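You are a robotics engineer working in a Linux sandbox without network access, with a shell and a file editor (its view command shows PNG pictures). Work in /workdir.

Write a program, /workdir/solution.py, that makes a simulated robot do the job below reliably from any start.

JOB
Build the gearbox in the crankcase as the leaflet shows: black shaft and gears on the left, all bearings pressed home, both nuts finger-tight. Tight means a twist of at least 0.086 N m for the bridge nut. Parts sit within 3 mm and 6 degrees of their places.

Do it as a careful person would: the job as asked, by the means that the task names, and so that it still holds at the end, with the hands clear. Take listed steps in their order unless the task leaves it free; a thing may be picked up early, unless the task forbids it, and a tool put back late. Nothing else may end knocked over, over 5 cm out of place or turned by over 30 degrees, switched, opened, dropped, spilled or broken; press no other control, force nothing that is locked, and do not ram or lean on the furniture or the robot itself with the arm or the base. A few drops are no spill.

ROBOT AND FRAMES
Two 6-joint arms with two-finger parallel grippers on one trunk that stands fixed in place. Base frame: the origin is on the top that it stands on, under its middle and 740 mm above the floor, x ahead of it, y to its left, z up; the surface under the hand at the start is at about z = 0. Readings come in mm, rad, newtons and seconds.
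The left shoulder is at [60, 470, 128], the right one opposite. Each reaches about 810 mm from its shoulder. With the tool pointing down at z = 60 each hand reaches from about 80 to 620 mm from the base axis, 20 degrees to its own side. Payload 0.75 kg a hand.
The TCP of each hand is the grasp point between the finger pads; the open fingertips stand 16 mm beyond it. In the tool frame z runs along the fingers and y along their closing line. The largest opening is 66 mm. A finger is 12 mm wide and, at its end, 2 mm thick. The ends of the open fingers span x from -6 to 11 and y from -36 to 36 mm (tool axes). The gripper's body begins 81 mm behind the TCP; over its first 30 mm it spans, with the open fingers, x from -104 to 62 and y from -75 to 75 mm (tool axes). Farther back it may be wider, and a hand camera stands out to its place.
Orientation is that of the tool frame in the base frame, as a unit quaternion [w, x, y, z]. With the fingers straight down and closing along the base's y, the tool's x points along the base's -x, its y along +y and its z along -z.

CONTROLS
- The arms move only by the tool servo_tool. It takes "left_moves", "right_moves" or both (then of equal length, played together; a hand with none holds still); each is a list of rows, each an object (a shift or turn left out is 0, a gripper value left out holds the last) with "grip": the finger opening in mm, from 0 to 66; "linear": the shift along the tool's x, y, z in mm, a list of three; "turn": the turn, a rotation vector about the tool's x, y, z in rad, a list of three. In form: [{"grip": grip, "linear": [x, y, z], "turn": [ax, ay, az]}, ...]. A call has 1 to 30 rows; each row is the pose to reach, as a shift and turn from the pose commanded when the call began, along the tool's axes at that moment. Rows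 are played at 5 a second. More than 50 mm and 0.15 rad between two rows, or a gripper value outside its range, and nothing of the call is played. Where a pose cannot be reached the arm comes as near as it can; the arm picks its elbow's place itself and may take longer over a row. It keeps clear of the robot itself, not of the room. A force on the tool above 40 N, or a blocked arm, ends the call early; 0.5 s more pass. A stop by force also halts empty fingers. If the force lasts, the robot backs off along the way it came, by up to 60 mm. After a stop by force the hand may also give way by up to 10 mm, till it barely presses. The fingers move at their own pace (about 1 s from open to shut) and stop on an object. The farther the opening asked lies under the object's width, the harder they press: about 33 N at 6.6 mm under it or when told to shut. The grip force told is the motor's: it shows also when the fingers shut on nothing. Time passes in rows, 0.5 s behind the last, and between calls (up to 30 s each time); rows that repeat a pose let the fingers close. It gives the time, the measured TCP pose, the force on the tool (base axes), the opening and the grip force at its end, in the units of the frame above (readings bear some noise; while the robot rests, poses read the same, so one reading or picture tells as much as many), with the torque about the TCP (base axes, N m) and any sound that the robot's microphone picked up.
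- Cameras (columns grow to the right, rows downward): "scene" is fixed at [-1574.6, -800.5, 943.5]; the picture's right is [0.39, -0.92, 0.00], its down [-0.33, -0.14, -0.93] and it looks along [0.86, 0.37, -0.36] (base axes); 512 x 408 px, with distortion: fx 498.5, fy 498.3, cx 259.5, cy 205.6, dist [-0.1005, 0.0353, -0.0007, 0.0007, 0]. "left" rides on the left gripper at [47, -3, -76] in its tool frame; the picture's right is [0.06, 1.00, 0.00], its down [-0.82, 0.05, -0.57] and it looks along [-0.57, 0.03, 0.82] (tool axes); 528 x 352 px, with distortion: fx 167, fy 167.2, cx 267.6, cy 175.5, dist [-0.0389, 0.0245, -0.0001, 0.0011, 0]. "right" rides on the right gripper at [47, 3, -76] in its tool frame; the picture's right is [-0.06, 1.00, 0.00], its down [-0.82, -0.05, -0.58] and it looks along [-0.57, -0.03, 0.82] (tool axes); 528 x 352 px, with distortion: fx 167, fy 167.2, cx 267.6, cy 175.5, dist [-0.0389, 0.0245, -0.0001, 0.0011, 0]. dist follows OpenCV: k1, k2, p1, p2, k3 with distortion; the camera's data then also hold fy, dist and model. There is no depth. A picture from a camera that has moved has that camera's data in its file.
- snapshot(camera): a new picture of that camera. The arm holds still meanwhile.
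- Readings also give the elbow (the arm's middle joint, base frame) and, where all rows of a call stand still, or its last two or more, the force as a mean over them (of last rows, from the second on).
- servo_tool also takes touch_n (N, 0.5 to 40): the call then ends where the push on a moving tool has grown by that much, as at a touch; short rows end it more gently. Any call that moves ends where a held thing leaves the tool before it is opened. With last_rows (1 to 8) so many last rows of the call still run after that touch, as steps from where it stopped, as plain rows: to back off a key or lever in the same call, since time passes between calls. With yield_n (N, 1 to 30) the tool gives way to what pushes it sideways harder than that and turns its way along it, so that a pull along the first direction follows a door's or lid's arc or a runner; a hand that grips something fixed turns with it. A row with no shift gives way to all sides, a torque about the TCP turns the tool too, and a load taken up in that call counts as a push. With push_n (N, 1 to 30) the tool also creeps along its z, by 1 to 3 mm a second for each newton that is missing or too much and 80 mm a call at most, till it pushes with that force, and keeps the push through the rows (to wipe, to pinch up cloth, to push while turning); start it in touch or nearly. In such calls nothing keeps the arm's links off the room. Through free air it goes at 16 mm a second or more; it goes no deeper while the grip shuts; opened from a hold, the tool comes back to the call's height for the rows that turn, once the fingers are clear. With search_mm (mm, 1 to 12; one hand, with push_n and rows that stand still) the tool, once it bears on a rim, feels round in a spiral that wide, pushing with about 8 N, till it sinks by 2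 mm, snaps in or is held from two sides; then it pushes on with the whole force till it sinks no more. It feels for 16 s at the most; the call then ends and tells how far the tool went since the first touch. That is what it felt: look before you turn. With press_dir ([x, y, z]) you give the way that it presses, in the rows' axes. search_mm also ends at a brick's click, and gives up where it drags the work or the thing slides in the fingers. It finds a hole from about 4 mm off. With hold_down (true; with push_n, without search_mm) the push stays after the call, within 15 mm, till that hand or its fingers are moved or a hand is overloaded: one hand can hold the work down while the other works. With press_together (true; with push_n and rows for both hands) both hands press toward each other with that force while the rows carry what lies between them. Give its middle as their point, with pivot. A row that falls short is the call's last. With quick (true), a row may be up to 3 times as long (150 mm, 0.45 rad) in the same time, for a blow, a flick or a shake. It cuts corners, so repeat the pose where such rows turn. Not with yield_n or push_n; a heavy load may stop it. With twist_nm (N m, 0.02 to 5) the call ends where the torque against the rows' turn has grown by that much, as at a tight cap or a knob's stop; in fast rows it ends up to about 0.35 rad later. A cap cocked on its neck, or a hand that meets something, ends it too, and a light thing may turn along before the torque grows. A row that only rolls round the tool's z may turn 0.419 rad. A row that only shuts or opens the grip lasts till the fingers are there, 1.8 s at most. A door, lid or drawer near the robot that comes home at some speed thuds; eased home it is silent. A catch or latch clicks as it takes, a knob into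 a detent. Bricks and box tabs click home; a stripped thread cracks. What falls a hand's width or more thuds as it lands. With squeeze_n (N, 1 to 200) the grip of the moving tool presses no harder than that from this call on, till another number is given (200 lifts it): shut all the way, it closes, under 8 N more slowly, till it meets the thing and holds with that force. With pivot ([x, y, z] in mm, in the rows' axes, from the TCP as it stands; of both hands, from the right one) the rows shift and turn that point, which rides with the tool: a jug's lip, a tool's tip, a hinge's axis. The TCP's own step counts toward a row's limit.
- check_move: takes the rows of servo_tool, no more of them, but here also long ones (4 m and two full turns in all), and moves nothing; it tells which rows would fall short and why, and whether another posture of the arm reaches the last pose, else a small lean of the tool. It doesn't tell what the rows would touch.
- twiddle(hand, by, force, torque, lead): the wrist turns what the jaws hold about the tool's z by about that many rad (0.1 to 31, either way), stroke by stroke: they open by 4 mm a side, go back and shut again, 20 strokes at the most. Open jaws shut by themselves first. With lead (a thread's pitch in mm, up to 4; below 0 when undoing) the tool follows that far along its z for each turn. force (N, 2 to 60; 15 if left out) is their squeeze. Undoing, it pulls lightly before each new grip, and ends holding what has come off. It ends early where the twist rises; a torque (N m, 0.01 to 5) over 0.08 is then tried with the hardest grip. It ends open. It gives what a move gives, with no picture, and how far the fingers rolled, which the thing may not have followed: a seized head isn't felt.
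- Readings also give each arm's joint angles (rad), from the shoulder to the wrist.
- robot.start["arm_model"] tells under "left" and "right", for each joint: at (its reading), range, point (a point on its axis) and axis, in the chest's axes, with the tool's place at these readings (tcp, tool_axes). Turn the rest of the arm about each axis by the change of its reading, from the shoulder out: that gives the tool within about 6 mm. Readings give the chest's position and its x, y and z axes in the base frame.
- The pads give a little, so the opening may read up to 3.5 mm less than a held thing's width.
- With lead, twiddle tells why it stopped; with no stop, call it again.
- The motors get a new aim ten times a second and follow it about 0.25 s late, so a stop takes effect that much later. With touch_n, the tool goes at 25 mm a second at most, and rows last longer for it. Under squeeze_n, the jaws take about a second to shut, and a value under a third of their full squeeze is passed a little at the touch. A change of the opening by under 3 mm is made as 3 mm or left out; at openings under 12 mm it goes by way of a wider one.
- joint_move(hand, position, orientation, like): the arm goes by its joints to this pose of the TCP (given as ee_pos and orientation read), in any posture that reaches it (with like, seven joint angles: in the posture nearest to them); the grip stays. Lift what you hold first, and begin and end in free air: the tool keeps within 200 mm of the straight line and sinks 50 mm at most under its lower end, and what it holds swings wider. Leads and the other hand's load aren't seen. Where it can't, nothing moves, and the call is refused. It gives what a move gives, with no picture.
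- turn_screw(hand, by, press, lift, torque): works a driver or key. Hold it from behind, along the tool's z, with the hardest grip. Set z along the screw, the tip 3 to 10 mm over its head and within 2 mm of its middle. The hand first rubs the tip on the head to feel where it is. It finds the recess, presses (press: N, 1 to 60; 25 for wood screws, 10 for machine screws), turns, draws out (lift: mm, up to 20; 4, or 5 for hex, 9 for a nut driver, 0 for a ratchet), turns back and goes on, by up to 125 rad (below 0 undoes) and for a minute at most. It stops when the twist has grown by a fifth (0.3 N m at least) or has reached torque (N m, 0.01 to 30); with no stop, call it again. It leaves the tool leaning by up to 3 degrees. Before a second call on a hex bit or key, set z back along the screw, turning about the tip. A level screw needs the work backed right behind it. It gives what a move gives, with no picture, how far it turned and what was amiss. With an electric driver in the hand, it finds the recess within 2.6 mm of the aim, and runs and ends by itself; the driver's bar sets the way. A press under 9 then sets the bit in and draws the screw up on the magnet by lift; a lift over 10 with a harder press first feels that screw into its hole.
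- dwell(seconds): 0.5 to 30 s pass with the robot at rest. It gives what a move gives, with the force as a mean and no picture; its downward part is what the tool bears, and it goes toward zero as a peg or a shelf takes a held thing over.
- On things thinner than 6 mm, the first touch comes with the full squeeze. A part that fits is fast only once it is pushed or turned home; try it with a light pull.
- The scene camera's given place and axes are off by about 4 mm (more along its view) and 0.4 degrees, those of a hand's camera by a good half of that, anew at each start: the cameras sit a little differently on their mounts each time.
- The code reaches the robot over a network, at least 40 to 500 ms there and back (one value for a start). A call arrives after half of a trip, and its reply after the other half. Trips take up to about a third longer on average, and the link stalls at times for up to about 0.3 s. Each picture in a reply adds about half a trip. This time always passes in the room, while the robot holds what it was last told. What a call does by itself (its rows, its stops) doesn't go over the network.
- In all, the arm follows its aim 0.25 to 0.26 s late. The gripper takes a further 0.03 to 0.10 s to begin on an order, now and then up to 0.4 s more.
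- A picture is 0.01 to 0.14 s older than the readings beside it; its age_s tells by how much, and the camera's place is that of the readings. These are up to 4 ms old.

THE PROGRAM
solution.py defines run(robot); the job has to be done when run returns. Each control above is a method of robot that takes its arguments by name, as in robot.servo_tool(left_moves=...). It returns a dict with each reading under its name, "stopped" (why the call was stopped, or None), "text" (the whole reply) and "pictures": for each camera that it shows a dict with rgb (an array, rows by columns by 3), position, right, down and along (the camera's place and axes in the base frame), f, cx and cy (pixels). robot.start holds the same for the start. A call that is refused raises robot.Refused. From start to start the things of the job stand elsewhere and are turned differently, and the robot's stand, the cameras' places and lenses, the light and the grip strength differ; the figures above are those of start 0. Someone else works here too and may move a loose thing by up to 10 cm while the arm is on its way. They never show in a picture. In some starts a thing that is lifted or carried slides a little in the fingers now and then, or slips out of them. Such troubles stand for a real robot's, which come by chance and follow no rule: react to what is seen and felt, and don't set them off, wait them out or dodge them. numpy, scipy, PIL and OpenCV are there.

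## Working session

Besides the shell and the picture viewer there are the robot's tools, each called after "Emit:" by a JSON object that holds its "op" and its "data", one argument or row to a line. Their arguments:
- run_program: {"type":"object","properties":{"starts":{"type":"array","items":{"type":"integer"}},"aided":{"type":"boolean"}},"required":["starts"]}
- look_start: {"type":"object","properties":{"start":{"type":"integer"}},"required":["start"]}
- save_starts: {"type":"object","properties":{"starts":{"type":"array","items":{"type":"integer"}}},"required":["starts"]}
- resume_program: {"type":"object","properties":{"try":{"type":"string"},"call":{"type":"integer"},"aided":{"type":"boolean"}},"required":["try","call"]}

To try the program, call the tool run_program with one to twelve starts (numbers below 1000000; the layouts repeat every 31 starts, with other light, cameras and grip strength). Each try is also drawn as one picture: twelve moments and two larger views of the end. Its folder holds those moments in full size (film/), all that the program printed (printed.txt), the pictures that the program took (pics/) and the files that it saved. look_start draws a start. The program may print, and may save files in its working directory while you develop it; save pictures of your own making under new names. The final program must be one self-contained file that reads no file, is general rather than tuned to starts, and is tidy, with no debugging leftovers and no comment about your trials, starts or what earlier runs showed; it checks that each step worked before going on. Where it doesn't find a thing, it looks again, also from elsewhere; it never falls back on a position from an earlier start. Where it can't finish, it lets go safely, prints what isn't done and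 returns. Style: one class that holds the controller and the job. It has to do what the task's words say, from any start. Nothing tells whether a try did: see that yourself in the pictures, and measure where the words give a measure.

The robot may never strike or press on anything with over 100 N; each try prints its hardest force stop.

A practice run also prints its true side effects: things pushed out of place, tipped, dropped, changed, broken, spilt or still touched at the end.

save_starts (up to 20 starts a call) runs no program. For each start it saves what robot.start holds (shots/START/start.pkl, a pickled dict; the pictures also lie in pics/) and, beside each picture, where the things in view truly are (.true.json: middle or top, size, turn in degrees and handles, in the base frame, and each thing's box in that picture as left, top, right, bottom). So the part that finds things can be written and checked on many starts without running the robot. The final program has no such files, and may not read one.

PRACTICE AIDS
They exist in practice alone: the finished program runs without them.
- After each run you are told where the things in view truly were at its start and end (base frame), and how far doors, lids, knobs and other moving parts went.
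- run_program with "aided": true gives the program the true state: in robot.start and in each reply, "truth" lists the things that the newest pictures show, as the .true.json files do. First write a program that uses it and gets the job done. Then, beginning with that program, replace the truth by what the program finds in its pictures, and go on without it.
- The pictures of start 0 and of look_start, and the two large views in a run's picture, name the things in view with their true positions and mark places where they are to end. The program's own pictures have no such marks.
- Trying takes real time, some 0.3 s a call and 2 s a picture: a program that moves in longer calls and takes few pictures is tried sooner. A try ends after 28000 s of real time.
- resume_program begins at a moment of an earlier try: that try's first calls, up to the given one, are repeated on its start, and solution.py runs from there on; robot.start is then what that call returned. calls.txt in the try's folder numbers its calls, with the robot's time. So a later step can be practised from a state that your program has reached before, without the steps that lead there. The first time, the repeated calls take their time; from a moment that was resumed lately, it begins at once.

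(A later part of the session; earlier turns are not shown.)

```bash
cd /workdir && cat src/30_vision.py
```

```text
def camera_of(picture):
    return pose(picture["position"], square([picture["right"], picture["down"], picture["along"]]))


def distort(lens, points):
    k1, k2, p1, p2, k3 = lens.distortion
    x, y = points[..., 0], points[..., 1]
    r = x * x + y * y
    gain = 1 + r * (k1 + r * (k2 + r * k3))
    return np.stack([x * gain + 2 * p1 * x * y + p2 * (r + 2 * x * x),
                     y * gain + p1 * (r + 2 * y * y) + 2 * p2 * x * y], -1)


def project(view, points):
    local = carry(invert(view.camera), points)
    flat = np.clip(local[..., :2] / np.maximum(local[..., 2:], 1e-3), -2.5, 2.5)
    return distort(view.lens, flat) * view.lens.focal + view.lens.centre


def sample(view, image, points, outside=0.0):
    pixels = project(view, points).astype(np.float32)
    return cv2.remap(image, pixels[..., 0], pixels[..., 1], cv2.INTER_CUBIC, borderValue=(outside,) * 3)


def in_sight(view, points):
    """Whether these points fall in the picture and clear of the fingers."""
    pixels = np.rint(project(view, points)).astype(int)
    rows, columns = view.clear.shape
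    return view.clear[pixels[..., 1].clip(0, rows - 1), pixels[..., 0].clip(0, columns - 1)]


def unscreened(view, points):
    """Whether none of the gearbox's parts stands between these points and the camera."""
    sights = points[:, None] + unit(view.camera[:3, 3] - points)[:, None] * np.arange(4, 110, 5)[:, None]
    centres = sights.mean(0)
    near = gaps_from(centres, view.screens).min(1) < np.linalg.norm(sights - centres, axis=2).max()
    return (gaps_from(sights, view.screens[near]) > 0).all((0, 2))


def rays_to(view, points):
    return unit(carry(invert(view.camera), points))


def on_plane(camera, rays, frame):
    """Where the camera's rays meet the frame's xy plane, in that frame."""
    local = invert(frame) @ camera
    rays = rays @ local[:3, :3].T
    return local[:3, 3] - rays * (local[2, 3] / rays[..., 2:])


def radii(half, step):
    return np.linalg.norm(grid((0, 0, 0), half, step), axis=2)


def correlate(image, kernel):
    return cv2.filter2D(image, -1, kernel.astype(np.float32), borderType=cv2.BORDER_CONSTANT)


def peaks(score, points, floor, apart):
    """The score's local maxima over the floor, best first, as (score, point) to a fraction of a cell."""
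    found = []
    is_peak = (score == ndimage.maximum_filter(score, apart)) & (score > floor)
    for i, j in np.argwhere(is_peak[1:-1, 1:-1]) + 1:
        point = points[i, j].copy()
        for di, dj in ((1, 0), (0, 1)):
            before, here, after = score[i - di, j - dj], score[i, j], score[i + di, j + dj]
            point += (points[i + di, j + dj] - points[i, j]) * (after - before) / (4 * here - 2 * before - 2 * after + 1e-6)
        found.append((float(score[i, j]), point))
    return sorted(found, key=lambda entry: -entry[0])


def channel(view, axis):
    return view.rgb @ np.float32(axis)


def log_colours(rgb):
    logs = np.log(rgb + 20)
    return np.dstack([logs.mean(2), logs[..., 0] - logs[..., 1], logs[..., 2] - logs[..., 1]])


def against_bench(rgb):
    """The picture's colours less those of the green bench around each pixel."""
    colours = log_colours(rgb)
    smooth = cv2.GaussianBlur(colours, (0, 0), 1.5)
    green = (smooth[..., 1] < -.08) & (smooth[..., 2] < -.04) & (smooth[..., 2] > -.45) & (smooth[..., 0] > 4.1)
    typical = np.median(colours[green], 0) if green.sum() > 300 else np.float32([4.9, -.14, -.15])
    bench = (np.abs(smooth - typical) < (.5, .06, .06)).all(2).astype(np.float32)[..., None]
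    weight = cv2.GaussianBlur(bench, (0, 0), 20)[..., None]
    return colours - (cv2.GaussianBlur(colours * bench, (0, 0), 20) + .02 * typical) / (weight + .02)


def likeness(colours, pattern, window):
    """At each cell: the cosine between the colours under the window and the pattern, and their ratio."""
    colours, pattern = colours * COLOUR_WEIGHT, pattern * COLOUR_WEIGHT * window[..., None]
    common = sum(correlate(np.ascontiguousarray(colours[..., k]), pattern[..., k]) for k in range(3))
    power = np.maximum(correlate((colours ** 2).sum(2), window), 1e-3)
    own = (pattern ** 2).sum()
    return common / np.sqrt(power * own), common / own


def tinted(colours, tint):
    return ((colours > tint[0]) & (colours < tint[1])).all(2).astype(np.float32)


def seen_from_above(view, points):
    return in_sight(view, points) & (unit(points - view.camera[:3, 3])[..., 2] < -.6)


def rings_in(view, names, centre, half, step=1.4):
    """The ringed parts that lie flat within a square, as (name, score, frame)."""
    points = grid(np.add(centre, 9 * Z), half + 36, step)
    colours, usable = sample(view, view.colours, points), seen_from_above(view, points)
    found = []
    for name in names:
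        kind = PARTS[name]
        distance = radii(kind.radius + 2, step)
        pattern = np.full(distance.shape + (3,), SHADE, np.float32)
        for radius, colour in kind.bands[::-1]:
            pattern[distance < radius] = colour
        window = distance < kind.radius + 2
        score, strength = likeness(colours, cv2.GaussianBlur(pattern, (0, 0), 1.1 / step), window)
        whole = correlate(usable.astype(np.float32), window / window.sum()) > .9
        for value, point in peaks(score * whole * (strength > .5), points, .76, 9):
            top = pose(np.add(centre, Z * kind.height))
            point = carry(top, on_plane(view.camera, rays_to(view, point), top))
            found.append((name, value, resting(kind, np.r_[point[:2], centre[2]])))
    kept = []
    for name, value, frame in sorted(found, key=lambda entry: -entry[1] - .002 * PARTS[entry[0]].radius):
        if all(np.linalg.norm(frame[:2, 3] - other[:2, 3]) > .8 * (PARTS[name].radius + PARTS[rival].radius)
               for rival, _, other in kept):
            kept.append((name, value, frame))
    return kept


def merit(view, points):
    """How well a view shows these points."""
    sight = points - view.camera[:3, 3]
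    distance = np.linalg.norm(sight, axis=-1)
    return in_sight(view, points) * np.maximum(-sight[..., 2] / distance - .5, 0) * (250 / distance) ** 2


def fuse(views, tint, points):
    """The share of the views in which these points have that tint; NaN where fewer than two show them."""
    total, weight, count = np.zeros((3,) + points.shape[:-1], np.float32)
    for view in views:
        near = np.ix_(*map(np.unique, np.nonzero(np.abs(points - view.camera[:3, 3]).max(2) < 380)))
        if points[near].size:
            worth = merit(view, points[near])
            total[near] += worth * sample(view, tinted(view.colours, tint), points[near])
            weight[near] += worth
            count[near] += worth > 0
    return np.where(count > 1, total / (weight + 1e-9), np.nan)


def cross_section(kind, frame, points):
    """The points' distances from a part; under zero within it."""
    if not kind.length:
        return gaps_to(points, solids_of(kind, frame))
    sides = ConvexHull(carry(frame, kind.face[:, :3])[:, :2]).equations
    return (points[..., :2] @ sides[:, :2].T + sides[:, 2]).max(-1)


def shapes_in(views, kind, tilt, points):
    """Where on a grid a part that rests at that tilt fills a patch of its tint, as (score, frame)."""
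    yaws = np.arange(0, 3.1 if kind.length else 6.2 if tilt else .1, np.pi / 24)
    stances = [resting(kind, 0 * Z, yaw, tilt) for yaw in yaws]
    rise, size = 2 * middle(kind, stances[0])[2], np.hypot(kind.length / 2 + kind.radius, kind.height / 2) + 8
    levels = np.linspace(0, rise, 1 + 2 * max(1, int(rise / 14)))[1::2]
    slices, found = np.array([fuse(views, kind.tint, points + Z * level) for level in levels]), []
    surely, maybe = np.nan_to_num(slices), np.nan_to_num(slices, nan=1)
    for stance in stances:
        cuts = cross_section(kind, stance, np.array([grid(Z * level, size, MAP_STEP) for level in levels]))
        inside, around = (cuts < 0) & (radii(size, MAP_STEP) >= (0 if tilt else kind.bore)), (cuts > 2.5) & (cuts < 7)
        score = sum(map(correlate, surely, inside / inside.sum())) - sum(map(correlate, maybe, around / around.sum()))
        if score.max() > .4:
            found += [(value, shifted(stance, point)) for value, point in peaks(score, points, .4, 13)]
    return found


def distinct(kind, shapes):
    """The shapes, best first, without those that are much like a better one."""
    kept = []
    for score, frame in sorted(shapes, key=lambda shape: -shape[0]):
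        if all(np.linalg.norm(middle(kind, frame) - middle(kind, other)) > 10 + kind.height / 4 or frame[:3, 2] @ other[:3, 2] < .5
               for other in kept):
            kept.append(frame)
            yield score, frame


def edges(view, image, points, normals, span):
    """For each point: how far along its normal the image rises most steeply, and how steeply."""
    steps = np.arange(-span, span + .1, .25)
    values = sample(view, image, points[:, None] + normals[:, None] * steps[:, None])
    slopes = ndimage.gaussian_filter1d(values, 1.3, axis=1, order=1, mode="nearest") * 4
    rows, best = np.arange(len(points)), slopes[:, 1:-1].argmax(1) + 1
    before, here, after = slopes[rows, best - 1], slopes[rows, best], slopes[rows, best + 1]
    offsets = steps[best] + .25 * (after - before) / np.maximum(4 * here - 2 * before - 2 * after, 1e-6)
    sound = (here >= before) & (here >= after) & in_sight(view, points)
    return np.where(sound, offsets, 0), np.where(sound, here, 0)


def ring_rays(view, ring, frame, span=1.75, count=32):
    """Rays to the middle line of a coloured ring that lies about in the frame's xy plane."""
    axis, inner, outer = ring
    image, spokes = channel(view, axis), circle(count) @ frame[:3, :3].T
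    inside, rise = edges(view, image, frame[:3, 3] + spokes * inner, spokes, span)
    outside, fall = edges(view, image, frame[:3, 3] + spokes * outer, -spokes, span)
    contrast = np.minimum(rise, fall)
    good = (contrast > max(3, .35 * np.percentile(contrast, 80))) & (np.abs(inside + outside) < 1.5)
    middle = (inner + inside + outer - outside) / 2
    return rays_to(view, frame[:3, 3] + spokes * middle[:, None])[good]


def robust(errors, scale):
    return 1 / np.sqrt(1 + (errors / scale) ** 2)


def plane_slopes(camera, points, normals, up=Z):
    """How points seen on a plane move along their normals when the camera shifts and turns."""
    sight = points - camera[:3, 3]
    along = normals - up * ((normals * sight).sum(1) / (sight @ up))[:, None]
    return np.c_[along, np.cross(sight, along)]


def fit_ring(view, ring, frame, restraint, spans=(2.5, 1.5, 1.5)):
    """The pose of a ring near the frame, and the share of it that shows there."""
    radius, start, change = (ring[1] + ring[2]) / 2, frame, np.zeros(6)
    for span in spans:
        rays = ring_rays(view, ring, frame, span)
        if len(rays) < 12:
            return frame, 0.0
        for _ in range(4):
            seen = on_plane(view.camera, rays, frame)
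            errors = np.linalg.norm(seen, axis=1) - radius
            along = plane_slopes(invert(frame) @ view.camera, seen, unit(seen))[:, :3]
            weights = robust(errors, .4) / .2
            slopes = np.r_[np.c_[along, np.cross(seen, along)] * weights[:, None], restraint]
            change += np.linalg.lstsq(slopes, np.r_[errors * weights, -restraint @ change], rcond=None)[0]
            frame = start @ pose(change[:3], turn(change[3:]))
    return frame, (np.abs(errors) < .45).sum() / 26


def meets(kind, eye, points):
    """Whether the lines of sight from the eye through these points meet a turned part (all in its frame)."""
    rays, hit = points - eye, np.zeros(points.shape[:-1], bool)
    nearest = -(rays[..., :2] @ eye[:2]) / (rays[..., :2] ** 2).sum(-1)
    for radius, top, bottom in sections(kind):
        ends = np.sort([(-depth - eye[2]) / (rays[..., 2] + 1e-9) for depth in (top, bottom)], 0)
        hit |= np.linalg.norm(eye[:2] + rays[..., :2] * np.clip(nearest, *ends)[..., None], axis=-1) < radius
    return hit


def turned_outline(kind, eye):
    """Points on a turned part's outline as the eye sees it, and their outward normals (all in its frame)."""
    marks, bearing = [], np.arctan2(eye[1], eye[0])
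    for radius, top, bottom in sections(kind):
        opened = np.arccos(min(1, radius / np.hypot(*eye[:2])))
        for side in (turn(Z * (bearing + opened))[:, 0], turn(Z * (bearing - opened))[:, 0]):
            marks += [np.r_[side * radius - Z * depth, side] for depth in np.arange(top + 1.5, bottom - 1, 2.5)]
        spokes = circle(int(3 * radius))
        for depth, way in ((top, Z), (bottom, -Z)):
            rim = spokes * radius - Z * depth
            across = unit(np.cross(np.cross(Z, spokes), rim - eye))
            marks += list(np.c_[rim, across * np.sign((across * (spokes + way)).sum(1))[:, None]])
    marks = np.array(marks)
    return marks[~meets(kind, eye, marks[:, :3] + .3 * marks[:, 3:]) & ~meets(kind, eye, marks[:, :3] + 2 * marks[:, 3:])]


def bore_outline(kind, eye):
    """The same for what shows through its bore."""
    spokes, depths = np.tile(circle(24), (2, 1)), np.repeat([.4, kind.height - .4], 24)
    rim = spokes * kind.bore - Z * depths[:, None]
    rays = rim - .3 * spokes - eye
    other_end = eye + rays * ((depths - kind.height - eye[2]) / rays[:, 2])[:, None]
    return np.c_[rim, unit(np.cross(np.cross(Z, spokes), rays))][np.linalg.norm(other_end[:, :2], axis=1) < kind.bore]


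def plate_outline(kind, eye):
    """The same for a plate: the foot of the walls that face the eye, and the top of the others."""
    normals = kind.face[:, 3:]
    points = kind.face[:, :3] - Z * kind.wall * (((eye - kind.face[:, :3]) * normals).sum(1) > 0)[:, None]
    return np.c_[points, unit(np.cross(np.cross(normals, Z), points - eye))]


def outline(view, kind, frame):
    eye = carry(invert(frame), view.camera[:3, 3])
    marks = turned_outline(kind, eye) if kind.face is None else plate_outline(kind, eye)
    if kind.bore:
        marks = np.r_[marks, bore_outline(kind, eye)]
    return carry(frame, marks[:, :3]), marks[:, 3:] @ frame[:3, :3].T


def colour_edges(view, points, normals, span):
    """For each point: how far along its normal the colour changes most, and how much."""
    steps = np.arange(-span - .5, span + .6, .25)
    line = points[:, None] + normals[:, None] * steps[:, None]
    rgb = sample(view, view.rgb, line).clip(0) + 20
    colours = rgb @ EDGE_AXES / rgb.mean((1, 2), keepdims=True)
    slopes = np.linalg.norm(ndimage.gaussian_filter1d(colours, 2, axis=1, order=1, mode="nearest"), axis=2) * 4
    best = (slopes * (1 - .3 * (steps / span) ** 2)).argmax(1).clip(1, len(steps) - 2)
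    before, here, after = (slopes[np.arange(len(points)), best + k] for k in (-1, 0, 1))
    offsets = steps[best] + np.clip(.25 * (after - before) / np.maximum(4 * here - 2 * before - 2 * after, 1e-6), -.3, .3)
    return offsets, here * (np.abs(offsets) < span)


def outline_edges(view, kind, frame, span):
    """A row for each point of a part's outline that shows: how it moves with the part, the offset and the strength
    of the picture's edge there, and whether the part's tint lies within."""
    grain = max(1, np.linalg.norm(middle(kind, frame) - view.camera[:3, 3]) / 130)
    points, normals = outline(view, kind, frame)
    shown = in_sight(view, points) & unscreened(view, points)
    if not shown.any():
        return np.zeros((0, 9))
    points, normals = points[shown], normals[shown]
    offsets, strength = colour_edges(view, points, normals * grain, span)
    filled = tinted(sample(view, view.colours, (points - 2 * normals)[None]), kind.tint)[0]
    points, normals = carry(invert(frame), points), normals @ frame[:3, :3] / grain
    return np.c_[normals, np.cross(points, normals), offsets, strength, filled]


def fit_outline(views, kind, frame, restraint):
    """The pose near the frame at which a part's outline lies on the pictures' edges, and the share that does."""
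    start, change = frame, np.zeros(6)
    for span in (4, 2.5, 1.5, 1.5) if len(views) == 1 else (6, 4, 2.5, 1.5, 1.5):
        rows = np.vstack([outline_edges(view, kind, frame, span) for view in views])
        if len(rows) < 12:
            return frame, 0.0
        slopes, (offsets, strength, filled), step = rows[:, :6], rows[:, 6:].T, np.zeros(6)
        for _ in range(5):
            misses = offsets - slopes @ step
            weights = np.clip(strength / .08 - .2, 0, 1) * robust(misses, span / 4) ** 2
            step += np.linalg.lstsq(np.r_[slopes * weights[:, None], restraint],
                                    np.r_[misses * weights, -restraint @ (change + step)], rcond=None)[0]
        change += step
        frame = start @ pose(change[:3], turn(change[3:]))
    good, normals = (np.abs(misses) < .6) & (strength > .06), slopes[:, :3]
    some, whole = (part.T @ part + .2 * np.eye(3) for part in (normals[good], normals))
    weakest_way = np.linalg.eigvals(np.linalg.solve(whole, some)).real.min()
    return frame, (good.mean() + weakest_way) / 2 * min(1, .3 + filled.mean())


def restraint_of(frame, spread, pivot):
    """What a shift and turn in the frame cost, the spread being along and about the pivot's axes."""
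    local = invert(pivot) @ frame
    rows = np.kron(np.eye(2), local[:3, :3])
    rows[:3, 3:] = np.cross(local[:3, 3], local[:3, :3].T).T
    return rows / np.array(spread)[:, None]


def best_fit(views, kind, frames, spread, pivot=None):
    """The pose of a part that is about in one of these frames, and how well it fits.

    Poses far beyond the spread, or from frames after the first, have to fit clearly better."""
    if kind is PARTS["sprocket"]:
        frames = [frame @ pose(axes=turn(Z * quarter * np.pi / 26)) for frame in frames for quarter in (0, 1, -1, 2)]
    fits = []
    for index, (frame, slack) in enumerate([(frames[0], 1)] + [(frame, 5) for frame in frames]):
        restraint = restraint_of(frame, spread, pose(frame[:3, 3]) if pivot is None else pivot) / slack
        if kind.rings and unit(carry(invert(frame), views[0].camera[:3, 3]))[2] > .45:
            fitted, share = max((fit_ring(views[0], ring, frame, restraint) for ring in kind.rings), key=lambda fit: fit[1])
        else:
            fitted, share = fit_outline(views, kind, frame, restraint)
        fits.append((share - .1 * min(index, 2), fitted, share))
    return max(fits, key=lambda fit: fit[0])[1:]


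def measure(view, kind, frames, spread, pivot=None):
    """That pose, if it fits well enough, else None."""
    fitted, share = best_fit([view], kind, frames, spread, pivot)
    return fitted if share > .42 else None


def agreement(views, kind, frame, spread):
    """A part's pose, put right in the clearest of the views, and how well two of them bear it out."""
    clearest = sorted(views, key=lambda view: -merit(view, middle(kind, frame)))[:4]
    fitted, _ = best_fit(clearest, kind, [frame], spread)
    return fitted, sum(sorted(best_fit([view], kind, [fitted], SAME)[1] for view in clearest)[-2:]) / 2


def dark_dots(view, centre, half, floor=.78):
    """Bolt holes: dark dots on a light ground, on the level of the centre."""
    points, distance = grid(centre, half + 7, .6), radii(6, .6)
    grey = sample(view, channel(view, LIGHT), points)
    window = distance < 6
    dot = cv2.GaussianBlur((distance > 2.6).astype(np.float32), (0, 0), 1.2)
    dot = (dot - dot[window].mean()) * window
    mean = correlate(grey, window / window.sum())
    spread = np.sqrt(np.maximum(correlate(grey * grey, window) - mean ** 2 * window.sum(), 1))
    common = correlate(grey, dot)
    score = common / spread / np.linalg.norm(dot) * (common / (dot ** 2).sum() > .3 * mean + 10)
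    inside = (np.abs(points - centre).max(2) < half + .7) & in_sight(view, points)
    return [point for _, point in peaks(score * inside, points, floor, 13)]


def refine_camera(view, rays, points, spread):
    """The camera's pose that puts the rays on the points, within spread of its present one; the misses."""
    change, level = np.zeros(6), pose(Z * points[0, 2])
    for _ in range(8):
        camera = nudged(view.camera, change)
        seen = carry(level, on_plane(camera, rays, level))
        misses = np.linalg.norm(seen - points, axis=1)
        weights = np.tile(robust(misses, max(.4, 2 * np.median(misses))) / .2, 2)
        slopes = np.vstack([plane_slopes(camera, seen, np.tile(axis, (len(seen), 1))) for axis in (X, Y)])
        errors = (points - seen)[:, :2].T.ravel()
        change += np.linalg.lstsq(np.r_[slopes * weights[:, None], np.diag(1 / np.array(spread))],
                                  np.r_[errors * weights, -change / spread], rcond=None)[0]
    return nudged(view.camera, change), misses


def match_bolt_holes(view, centre, half):
    """Finds the crankcase's pattern of holes unaided: its rough frame and {hole number: ray}, or None."""
    dots = np.array(dark_dots(view, np.r_[centre[:2], RIM_Z], half)[:40]).reshape(-1, 3)
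    seen, model = dots[:, :2] @ (1, 1j), BOLT_HOLES @ (1, 1j)
    guesses = []
    for a, b in zip(*np.triu_indices(len(model), 1)):
        scales = (seen[None] - seen[:, None]) / (model[b] - model[a])
        for i, j in np.argwhere((np.abs(np.log(np.abs(scales) + 1e-9)) < .25) & (np.abs(np.angle(scales)) < .8)):
            gaps = np.abs((model - model[a])[:, None] * scales[i, j] + seen[i] - seen)
            guesses.append((np.exp(-(gaps.min(1) / 9) ** 2).sum(), gaps))
    for _, gaps in sorted(guesses, key=lambda guess: -guess[0])[:8]:
        holes = np.flatnonzero(gaps.min(1) < 14)
        if len(holes) < 5:
            continue
        matches = gaps.argmin(1)[holes]
        scale, origin = np.polyfit(model[holes], seen[matches], 1)
        case = pose((origin.real, origin.imag, 0), turn(Z * np.angle(scale)))
        rays = rays_to(view, dots[matches])
        _, misses = refine_camera(view, rays, bolt_holes(case)[holes], [40] * 3 + [.15] * 3)
        if (misses < .8).sum() >= 5:
            return case, {hole: ray for hole, ray, miss in zip(holes, rays, misses) if miss < .8}
    return None


def bolt_holes(case):
    return carry(case, np.c_[BOLT_HOLES, np.full(len(BOLT_HOLES), RIM_Z)])


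def track_bolt_holes(view, case, reach):
    """{hole number: ray} for the holes that show within reach of where they should."""
    rays = {}
    for number, hole in enumerate(bolt_holes(case)):
        sight = hole - view.camera[:3, 3]
        if unit(sight)[2] < -.5 and np.linalg.norm(sight) < 380 and in_sight(view, hole):
            dots = dark_dots(view, hole, reach)
            if dots:
                rays[number] = rays_to(view, dots[0])
    return rays


def clear_of_fingers(view):
    mask = np.ones(view.rgb.shape[:2], np.uint8)
    tool = view.camera @ invert(true_mount(view.arm))
    for corners in fingers(view.width):
        for section in (corners[:8], corners[4:12], corners[8:]):
            hull = cv2.convexHull(project(view, carry(tool, section)).astype(np.float32))
            cv2.fillConvexPoly(mask, np.rint(hull).astype(np.int32), 0)
    mask[[0, -1]] = mask[:, [0, -1]] = 0
    return cv2.erode(mask, np.ones((5, 5), np.uint8)) > 0


class Failure(Exception):
    """A step that did not work."""
```

```bash
cd /workdir && cat src/40_motion.py src/45_routes.py src/50_survey.py src/52_finding.py
```

```text
class Gearbox:
    """The controller of the two arms, and the job."""

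    def __init__(self, robot):
        self.robot = robot
        self.arms = [self.new_arm(side) for side in ("left", "right")]
        self.case, self.snapped = None, False
        self.things, self.fitted, self.sightings, self.leads = [], [], [], {}
        self.far_bench, self.walls = np.zeros(FAR_BENCH.shape[:2]), []
        self.note(robot.start)
        for arm in self.arms:
            arm.command = arm.angles.copy()
            arm.mount = invert(chain(arm, arm.angles)[0]) @ camera_of(robot.start["pictures"][arm.side])

    # Moving.

    def new_arm(self, side):
        model, chest = self.robot.start["arm_model"][side], np.round(self.robot.start["chest position"])
        points = np.array(model["point"])[JOINTS] + chest
        return Record(side=side, sign=1 if side == "left" else -1, axes=unit(np.array(model["axis"])[JOINTS]),
                      points=points, zero=np.array(model["at"])[JOINTS], limits=np.array(model["range"])[JOINTS],
                      tool=pose(model["tcp"] + chest, square(model["tool_axes"])), shoulder=points[1],
                      calibration=np.zeros(len(CALIBRATION_SPREAD)), held=None, load=None, way=None, parked=False,
                      sense=np.sign(np.dot(model["axis"][6], model["tool_axes"][2])), tip=TIP * Z, ways=np.zeros(6), steps=0, fix=pose(), midline=0.0)

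    def note(self, reply):
        """Takes over a reply's readings; the tool's pose gives steadier angles than the joints' own."""
        for arm in self.arms:
            w, x, y, z = reply[arm.side + "_orientation"]
            tool = pose(reply[arm.side + "_ee_pos"], Rotation.from_quat([x, y, z, w]).as_matrix())
            angles = np.array(reply[arm.side + "_joint angles"])[JOINTS]
            solved = solve_chain(arm, tool, angles)
            arm.angles = angles if solved is None else solved
            arm.width = reply[arm.side + "_gripper_width"]
            arm.force = np.array(reply[arm.side + "_wrist_force"])

    def call(self, control, **arguments):
        self.reply = getattr(self.robot, control)(**arguments)
        self.note(self.reply)
        self.snapped |= "snap" in self.reply["text"]
        return self.reply["stopped"]

    def play(self, arm, waypoints, grip=None, rest=1, stride=45.0, **options):
        """Commands the arm through these joint angles; gives the reason if it was stopped."""
        path, arm.steps = [arm.command], 0
        for goal in waypoints:
            path += list(np.linspace(path[-1], goal, rows_between(arm, path[-1], goal, stride) + 1)[1:])
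        path = path[1:] or path
        for first in range(0, len(path), 20):
            chunk = path[first:first + 20] + [path[-1]] * (rest if first + 20 >= len(path) else 0)
            origin = invert(chain(arm, arm.command)[0])
            steps = [origin @ chain(arm, angles)[0] for angles in chunk]
            rows = [{"linear": step[:3, 3].tolist(), "turn": turn_vector(step[:3, :3]).tolist()} for step in steps]
            if grip is not None:
                rows = [dict(row, grip=float(grip)) for row in rows]
            stopped = self.call("servo_tool", **{arm.side + "_moves": rows}, **options)
            arm.command = arm.angles.copy() if stopped else chunk[-1]
            if arm.load and arm.width < 5:
                thing = self.unload(arm)
                self.forget(thing)
                raise Failure(f"the {thing.name} slipped out of the fingers")
            if stopped:
                return stopped
        return None

    def roll(self, arm, angle, pace=.4, **options):
        """Turns the hand about its own axis; gives the reason if it was stopped."""
        rows = [{"turn": [0, 0, part]} for part in np.linspace(0, angle, 2 + int(abs(angle) / pace))[1:].tolist()]
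        stopped = self.call("servo_tool", **{arm.side + "_moves": rows + rows[-1:]}, **options)
        arm.command = arm.angles.copy() if stopped else arm.command + np.eye(6)[5] * angle * arm.sense
        return stopped

    def reach(self, arm, goal):
        angles = joint_angles(arm, goal, 15)
        if angles is None:
            raise Failure(f"the {arm.side} arm is at the end of its reach")
        return angles

    def shift(self, arm, goal, force=(0, 0, 0), via=(), **options):
        """Moves to the goal, each joint being commanded past it by its friction and by what the force takes."""
        angles, start = self.reach(arm, goal), via[-1] if len(via) else arm.angles
        tool, axes, points = chain(arm, angles)
        load = twists(axes, points, tool[:3, 3])[:3].T @ force / STIFFNESS
        ahead = angles + load - start
        lead = np.sign(ahead) * DEAD_BAND * (np.abs(ahead) > STILL)
        return self.play(arm, [*via, start + lead, angles + load + lead], **options)

    def steer(self, arm, goal, via=(), **options):
        """A move in free air, after which the way that each joint went tells where its command lies."""
        start = via[-1] if len(via) else arm.angles
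        stopped = self.shift(arm, goal, via=via, **options)
        if not stopped and np.linalg.norm(arm.force * (.5, .5, 1)) > CONTACT:
            return "blocked"
        if not stopped:
            arm.ways = np.sign(arm.angles - start) * (np.abs(arm.angles - start) > 2 * STILL)
            arm.command = arm.angles + np.where(arm.ways, arm.ways * DEAD_BAND,
                                                np.clip(arm.command - arm.angles, -DEAD_BAND, DEAD_BAND))
        return stopped

    def lower(self, arm, goal, *heights, **options):
        """Comes down to these heights over the goal, step by step, and gives how far it is off the last.

        The joints keep their ways, so that their slack stays the same and the scatter of the steps averages out.
        Waist and shoulder would lose a small turn in their friction; the other joints make up for them."""
        for height in heights:
            stop, start, steps = shifted(goal, Z * height), arm.angles, min(arm.steps + 1, 4)
            angles, shoulder = self.reach(arm, stop), self.reach(arm, goal)[1] - start[1]
            still = np.zeros(6, bool)
            still[0] = abs(angles[0] - start[0]) < (1.5 if steps == 1 else 4) * DEAD_BAND[0]
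            still[1] = shoulder > -3 * DEAD_BAND[1] and (angles[1] < start[1] if arm.ways[1] > 0 else shoulder < DEAD_BAND[1])
            tool, axes, points = chain(arm, angles + arm.calibration[5:11])
            slopes = twists(axes, points, carry(tool, arm.tip)) * np.array([1, 1, 1, 20, 20, 20])[:, None]
            angles[~still] += np.linalg.lstsq(slopes[:, ~still], slopes @ ((angles - start) * still), rcond=None)[0]
            ways = np.where(np.abs(angles - start) > REVERSAL, np.sign(angles - start), arm.ways)
            ways[1] = 1 if shoulder > -3 * DEAD_BAND[1] else -1
            arm.ways = np.where(still, arm.ways, ways)
            held = np.r_[(arm.command[0] + start[0]) / 2, arm.command[1:]]
            self.play(arm, [np.where(still, held, angles + ways * DEAD_BAND)], **{"stride": 10, **options})
            going = ((arm.angles - start) * ways > 2 * STILL) & ~still
            slack = arm.command - arm.angles
            error = ways * going * DEAD_BAND - slack
            arm.command = np.where(going | (DEAD_BAND < DEAD_BAND[0]), arm.command + error / np.r_[1, [steps] * 5],
                                   arm.angles + np.clip(slack, -DEAD_BAND, DEAD_BAND))
            arm.steps = steps
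        return carry(self.tool(arm), arm.tip) - carry(stop, arm.tip)

    # Keeping clear.

    def fixtures(self):
        """The solids of the robot and the gearbox."""
        found = [solid(pose(600 * Z), 50, 600)] + ([] if self.case is None else case_solids(self.case))
        for arm in self.arms:
            foot = arm.shoulder * (1, 1, 0)
            found += [solid(pose(foot + 75 * Z), 115, 75), solid(pose(foot + 190 * Z), 85, 190)]
        return found + [body for thing in self.fitted for body in solids_of(PARTS[thing.name], thing.frame)]

    def solids(self, skip=None, walls=True):
        """All that stands on the bench, as far as it is known."""
        found = self.fixtures() + self.walls * walls
        for thing in self.things:
            if thing is not skip and not any(thing is arm.load for arm in self.arms):
                found += solids_of(PARTS[thing.name], thing.frame)
        return np.array(found)

    def shape(self, arm, width):
        """Balls that fill the hand and its load, in the tool's frame."""
        if arm.load is None:
            return hand_balls(width)
        return np.r_[hand_balls(width), carry_balls(arm.held, balls_of(PARTS[arm.load.name]))]

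    def raised(self, arm, angles, height):
        """The joint angles with the hand and its load over that height, drawn in if need be."""
        tool = true_tool(arm, angles)
        balls = carry_balls(tool, self.shape(arm, arm.width))
        rise = max(0, height - (balls[:, 2] - balls[:, 3]).min())
        inward = unit((arm.shoulder - tool[:3, 3]) * (1, 1, 0))
        for drawn in range(0, 200, 20):
            found = joint_angles(arm, shifted(tool, Z * rise + inward * drawn))
            if found is not None:
                return found
        return angles

    def home(self, arm):
        return tool_pose(arm.shoulder * (1, 1, 0) + (270, -40 * arm.sign, 265), 0)

    def travel(self, arm, goal, grip=None, room=-np.inf):
        """Goes to a pose by the lowest route that keeps clear of everything, if it has that room; tells whether it did."""
        angles = joint_angles(arm, goal)
        if angles is None:
            return False
        solids, shape = np.r_[self.solids(), [solid(pose(), 3000, 100)]], self.shape(arm, max(arm.width, grip or 0))

        def gap(posture):
            return clearance(arm_balls(arm, posture, shape), solids)

        def spare(via):
            """How far the route keeps off, beyond the margin; next to its ends the margin is less."""
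            stops = [arm.angles, *via, angles]
            path = np.vstack([np.linspace(a, b, 2 + rows_between(arm, a, b, 18)) for a, b in zip(stops, stops[1:])])
            return min(gap(posture) for posture in path) - min(MARGIN, gap(stops[0]) - 2, gap(angles) - 2)

        if gap(angles) < room:
            return False
        for other in self.arms:
            if other is not arm and not other.parked:
                self.park(other)
        routes = [[]]
        for height in ROUTE_HEIGHTS:
            up, over = self.raised(arm, arm.angles, height), self.raised(arm, angles, height)
            routes += [[up], [over], [up, over]]
        routes.append([up, joint_angles(arm, self.home(arm)), over])
        via = next((route for route in routes if spare(route) > 0), None)
        arm.parked = False
        stops = [stop for stop in (max(routes, key=spare) if via is None else via) for _ in range(2)]
        return not self.steer(arm, goal, via=stops, rest=3, grip=grip)

    def park(self, arm):
        arm.parked = True
        self.travel(arm, self.home(arm))
        arm.parked = True

    # Looking and calibrating.

    def look(self, arm):
        """A new picture of the arm's camera, with where that camera truly is."""
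        picture = self.robot.snapshot(camera=arm.side)["pictures"][arm.side]
        angles = solve_chain(arm, camera_of(picture) @ invert(arm.mount), arm.angles)
        if angles is not None:
            arm.angles = angles
        lens = Record(focal=np.array([picture["f"], picture["fy"]]), centre=np.array([picture["cx"], picture["cy"]]),
                      distortion=picture["dist"])
        rgb = np.asarray(picture["rgb"], np.float32)
        view = Record(arm=arm, angles=arm.angles, width=arm.width, camera=true_camera(arm, arm.angles)[0], lens=lens, rgb=rgb,
                      colours=against_bench(rgb), screens=np.array(self.fixtures()))
        view.clear = clear_of_fingers(view)
        return view

    def look_from(self, arm, position, yaw, lean=0.0, roll=0.0):
        goal = tool_pose(position, yaw, lean) @ pose(axes=turn(X * roll))
        return self.look(arm) if self.travel(arm, goal) else None

    def record(self, view, marks, rays):
        """Keeps rays to bolt holes (by number) or parts for the calibration, and fits it anew."""
        if marks:
            self.sightings.append(Record(arm=view.arm, angles=view.angles, marks=marks, rays=np.array(rays)))
            self.calibrate()
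            view.camera = true_camera(view.arm, view.angles)[0]

    def calibrate(self):
        """Fits both arms' errors and the places of the crankcase and the parts to all the sightings."""
        size = len(CALIBRATION_SPREAD)
        parts = {id(mark): mark for seen in self.sightings for mark in seen.marks if isinstance(mark, Record)}
        columns = {key: 2 * size + 3 + 2 * index for index, key in enumerate(parts)}
        spread = np.r_[CALIBRATION_SPREAD, CALIBRATION_SPREAD, np.full(3 + 2 * len(parts), 1e3)]
        for scale in (8, 2, .8, .8):
            normal, pull = np.diag(spread ** -2), np.zeros(len(spread))
            pull[:2 * size] = -np.concatenate([arm.calibration for arm in self.arms]) / spread[:2 * size] ** 2
            holes = bolt_holes(self.case)
            for seen in self.sightings:
                camera, slopes = true_camera(seen.arm, seen.angles)
                points = np.array([mark.frame[:3, 3] if id(mark) in parts else holes[mark] for mark in seen.marks])
                rays = seen.rays @ camera[:3, :3].T
                hits = camera[:3, 3] + rays * ((points[:, 2] - camera[2, 3]) / rays[:, 2])[:, None]
                doubt = np.linalg.norm(hits - camera[:3, 3], axis=1) / -rays[:, 2] / 900 + .15
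                weights = robust(np.linalg.norm(points - hits, axis=1), scale * doubt / .4) / doubt
                for axis in (0, 1):
                    rows, first = np.zeros((len(points), len(spread))), 0 if seen.arm is self.arms[0] else size
                    rows[:, first:first + size] = plane_slopes(camera, hits, np.eye(3)[[axis] * len(hits)]) @ slopes
                    for row, mark, point in zip(rows, seen.marks, points):
                        if id(mark) in parts:
                            row[columns[id(mark)] + axis] = -1
                        else:
                            row[2 * size + axis] = -1
                            row[2 * size + 2] = -np.cross(Z, point - self.case[:3, 3])[axis]
                    rows *= weights[:, None]
                    normal += rows.T @ rows
                    pull += rows.T @ ((points - hits)[:, axis] * weights)
            change = np.linalg.solve(normal, pull)
            for index, arm in enumerate(self.arms):
                arm.calibration = arm.calibration + change[index * size:(index + 1) * size]
            x, y, yaw = change[2 * size:2 * size + 3]
            self.case = nudged(self.case, np.array([x, y, 0, 0, 0, yaw]))
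            for key, part in parts.items():
                part.frame = shifted(part.frame, np.r_[change[columns[key]:columns[key] + 2], 0])

    def sight_case(self, view):
        """Records the bolt holes that show in the view; gives their number."""
        if self.case is not None and sum(seen.arm is view.arm for seen in self.sightings) >= 3:
            rays = track_bolt_holes(view, self.case, 8)
        else:
            centre = np.r_[CASE_AHEAD, view.camera[1, 3], 0] if self.case is None else self.case[:3, 3]
            match = match_bolt_holes(view, centre, 230)
            if match is None:
                return 0
            rays = match[1]
            if self.case is None:
                self.case = match[0]
        self.record(view, list(rays), list(rays.values()))
        return len(rays)

    def sight_rings(self, view):
        """Lists the ringed parts that show in the view, and records them."""
        found = self.list_rings(view, RINGED)
        self.record(view, [thing for thing, _ in found], [rays_to(view, frame[:3, 3]) for _, frame in found])

    def find_case(self, arm):
        """Scans along the bench till the crankcase's holes show."""
        first = [] if self.case is None else [self.case[1, 3]] * 2
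        for index, side in enumerate(first + [arm.sign * side for side in (60, -60, 180, 0, 120, -120, 260, -180)]):
            for swing in (-.6, .9):
                view = self.look_at(np.array([CASE_AHEAD, side, RIM_Z]), arm.sign * swing * (1 + index % 2), [arm], 150)
                if view and self.sight_case(view):
                    return True
        return False

    def survey(self, arm):
        """Views of the crankcase and of the arm's half of the bench, with the wrist turned all ways."""
        if not self.find_case(arm):
            raise Failure("the crankcase was not found")
        views = []
        for ahead, side, swing, lean, roll in CASE_STANDS + BENCH_STANDS:
            if (ahead, side, swing, lean, roll) in CASE_STANDS:
                point = carry(self.case, (ahead, arm.sign * side, RIM_Z))
                view = self.look_at(point, arm.sign * swing, [arm], 135, lean, arm.sign * roll)
            else:
                view = self.look_from(arm, (ahead, arm.sign * side, 170), arm.sign * swing, lean, arm.sign * roll)
            if view:
                self.sight_case(view)
                self.sight_rings(view)
                views.append(view)
        return views

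    # Finding the parts.

    def sight_bench(self, view):
        """Puts up walls where the far side of the bench is hidden, as by the leaflet."""
        seen = in_sight(view, FAR_BENCH) & (np.linalg.norm(FAR_BENCH - view.camera[:3, 3], axis=2) < 500)
        self.far_bench += seen * (sample(view, tinted(view.colours, BENCH_TINT), FAR_BENCH) - .4)
        hidden = ndimage.binary_opening(self.far_bench <= 0, np.ones((5, 9)))
        self.walls = []
        for first in range(0, hidden.shape[1], 4):
            rows = np.flatnonzero(hidden[:, first:first + 4].any(1))
            if len(rows):
                foot = pose(FAR_BENCH[rows[0], first:first + 4].mean(0), turn(Y * LEAFLET_LEAN))
                self.walls.append(solid(foot @ pose((25, 0, 310)), 5, 310, 55, 45))

    def vacant(self, name, frame):
        """Whether a part could be in this place, which nothing else takes up."""
        return gaps_to(middle(PARTS[name], frame), self.solids(walls=False)) > 0

    def list_rings(self, view, names):
        """Enters those of these ringed parts that show in the view into the list; gives each with its pose as seen."""
        found = []
        for name, _, guess in rings_in(view, names, view.camera[:3, 3] * (1, 1, 0), min(300, 1.2 * view.camera[2, 3])):
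            frame = measure(view, PARTS[name], [guess], FLAT)
            if frame is not None:
                alike = [thing for thing in self.loose(name) if np.linalg.norm(thing.frame[:3, 3] - frame[:3, 3]) < 25]
                if not alike and self.vacant(name, frame):
                    alike = [thing_of(name, frame)]
                    self.things += alike
                found += [(thing, frame) for thing in alike[:1]]
        return found

    def guesses(self, views, name, points):
        """Lists of (score, frame) for a part, the likelier ways for it to stand first, each with its spread."""
        kind = PARTS[name]
        if "shaft" in name:
            yield FLAT, [(.6, resting(kind, carry(board.frame, (x, 0, 0)) * (1, 1, 0) + BOARD_FOOT * Z))
                         for board in self.loose("board") for x in (-BOARD_HOLE, BOARD_HOLE)]
        yield FLAT, shapes_in(views, kind, 0, points)
        if "shaft" in name:
            yield ASKEW, [shape for raised in (0, .25) for shape in shapes_in(views, kind, side_tilt(kind) - raised, points)]

    def list_shapes(self, views, name, points):
        """Enters the missing parts of that name into the list, if their silhouettes show on a grid of the bench.

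        Gives the places where they show less clearly."""
        kind, fits = PARTS[name], []
        for spread, shapes in self.guesses(views, name, points):
            for score, frame in islice((shape for shape in distinct(kind, shapes) if self.vacant(name, shape[1])), 10):
                frame, share = agreement(views, kind, frame, spread)
                fits.append((share + score / 2, frame))
                DEBUG.append((name, score, share, frame))
            fits.sort(key=lambda fit: -fit[0])
            for score, frame in fits:
                if score > SURE and self.missing(name) and self.vacant(name, frame):
                    self.things.append(thing_of(name, frame))
            if not self.missing(name):
                break
        return [middle(kind, frame) * (1, 1, 0) for _, frame in distinct(kind, fits) if self.vacant(name, frame)]

    def loose(self, name):
        return [thing for thing in self.things if thing.name == name]

    def missing(self, name):
        return PARTS[name].count > sum(thing.name == name for thing in self.things + self.fitted)

    def forget(self, thing):
        self.things = [other for other in self.things if other is not thing]
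        self.leads[thing.name] = [middle(PARTS[thing.name], thing.frame) * (1, 1, 0)]

    def look_at(self, point, swing=0.0, arms=None, height=155, lean=0.0, roll=0.0):
        """A view from over a point, from the side that swing chooses; None where no arm gets there."""
        for arm in arms or sorted(self.arms, key=lambda arm: np.linalg.norm(point - arm.shoulder)):
            x, y, _ = point - arm.shoulder
            for more, turned in ((0, 0), (.25, 0), (0, 1), (0, -1), (.5, 0), (.75, 0), (.5, -swing)):
                goal = tool_pose(point, np.arctan2(y, x), lean + more) @ pose(axes=turn(X * roll) @ turn(-Z * (swing + turned)))
                if self.travel(arm, goal @ pose(-Z * height / np.cos(lean + more)), grip=OPEN, room=10):
                    return self.look(arm)
        return None

    def search(self, name):
        """Looks for the missing parts of that name, first where they are likely to be; tells whether all were found."""
        likely, views = self.leads.get(name, []), []
        centre = likely[0] if self.fitted and likely else self.case[:3, 3]
        others = [point for point in grid((320, 0, 0), 680, 170).reshape(-1, 3) if 100 < point[0] < 600]
        for index, point in enumerate(likely + sorted(others, key=lambda point: np.linalg.norm(point - centre))):
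            for swing in (.8, -.8, 2.2) if index < len(likely) else (.8, -.8):
                view = self.missing(name) and self.look_at(point, swing)
                if view:
                    views.append(view)
                    self.sight_bench(view)
                    self.list_rings(view, list(filter(self.missing, RINGED)))
                    if not PARTS[name].rings:
                        self.list_shapes(views[-6:], name, grid(point, 260, MAP_STEP))
        return not self.missing(name)

    def take_stock(self, views):
        """Lists the parts without rings that show in these views of the whole bench."""
        for view in views:
            view.camera = true_camera(view.arm, view.angles)[0]
            self.sight_bench(view)
        bench = grid((350, 0, 0), 760, MAP_STEP)
        for name in SHAPED:
            self.leads[name] = self.list_shapes(views, name, bench[np.abs(bench[:, 0, 0] - 350) < 330])[:2]

    def explore(self):
        """Calibrates the arms and lists what lies on the bench."""
        self.take_stock([view for arm in self.arms for view in self.survey(arm)])
```

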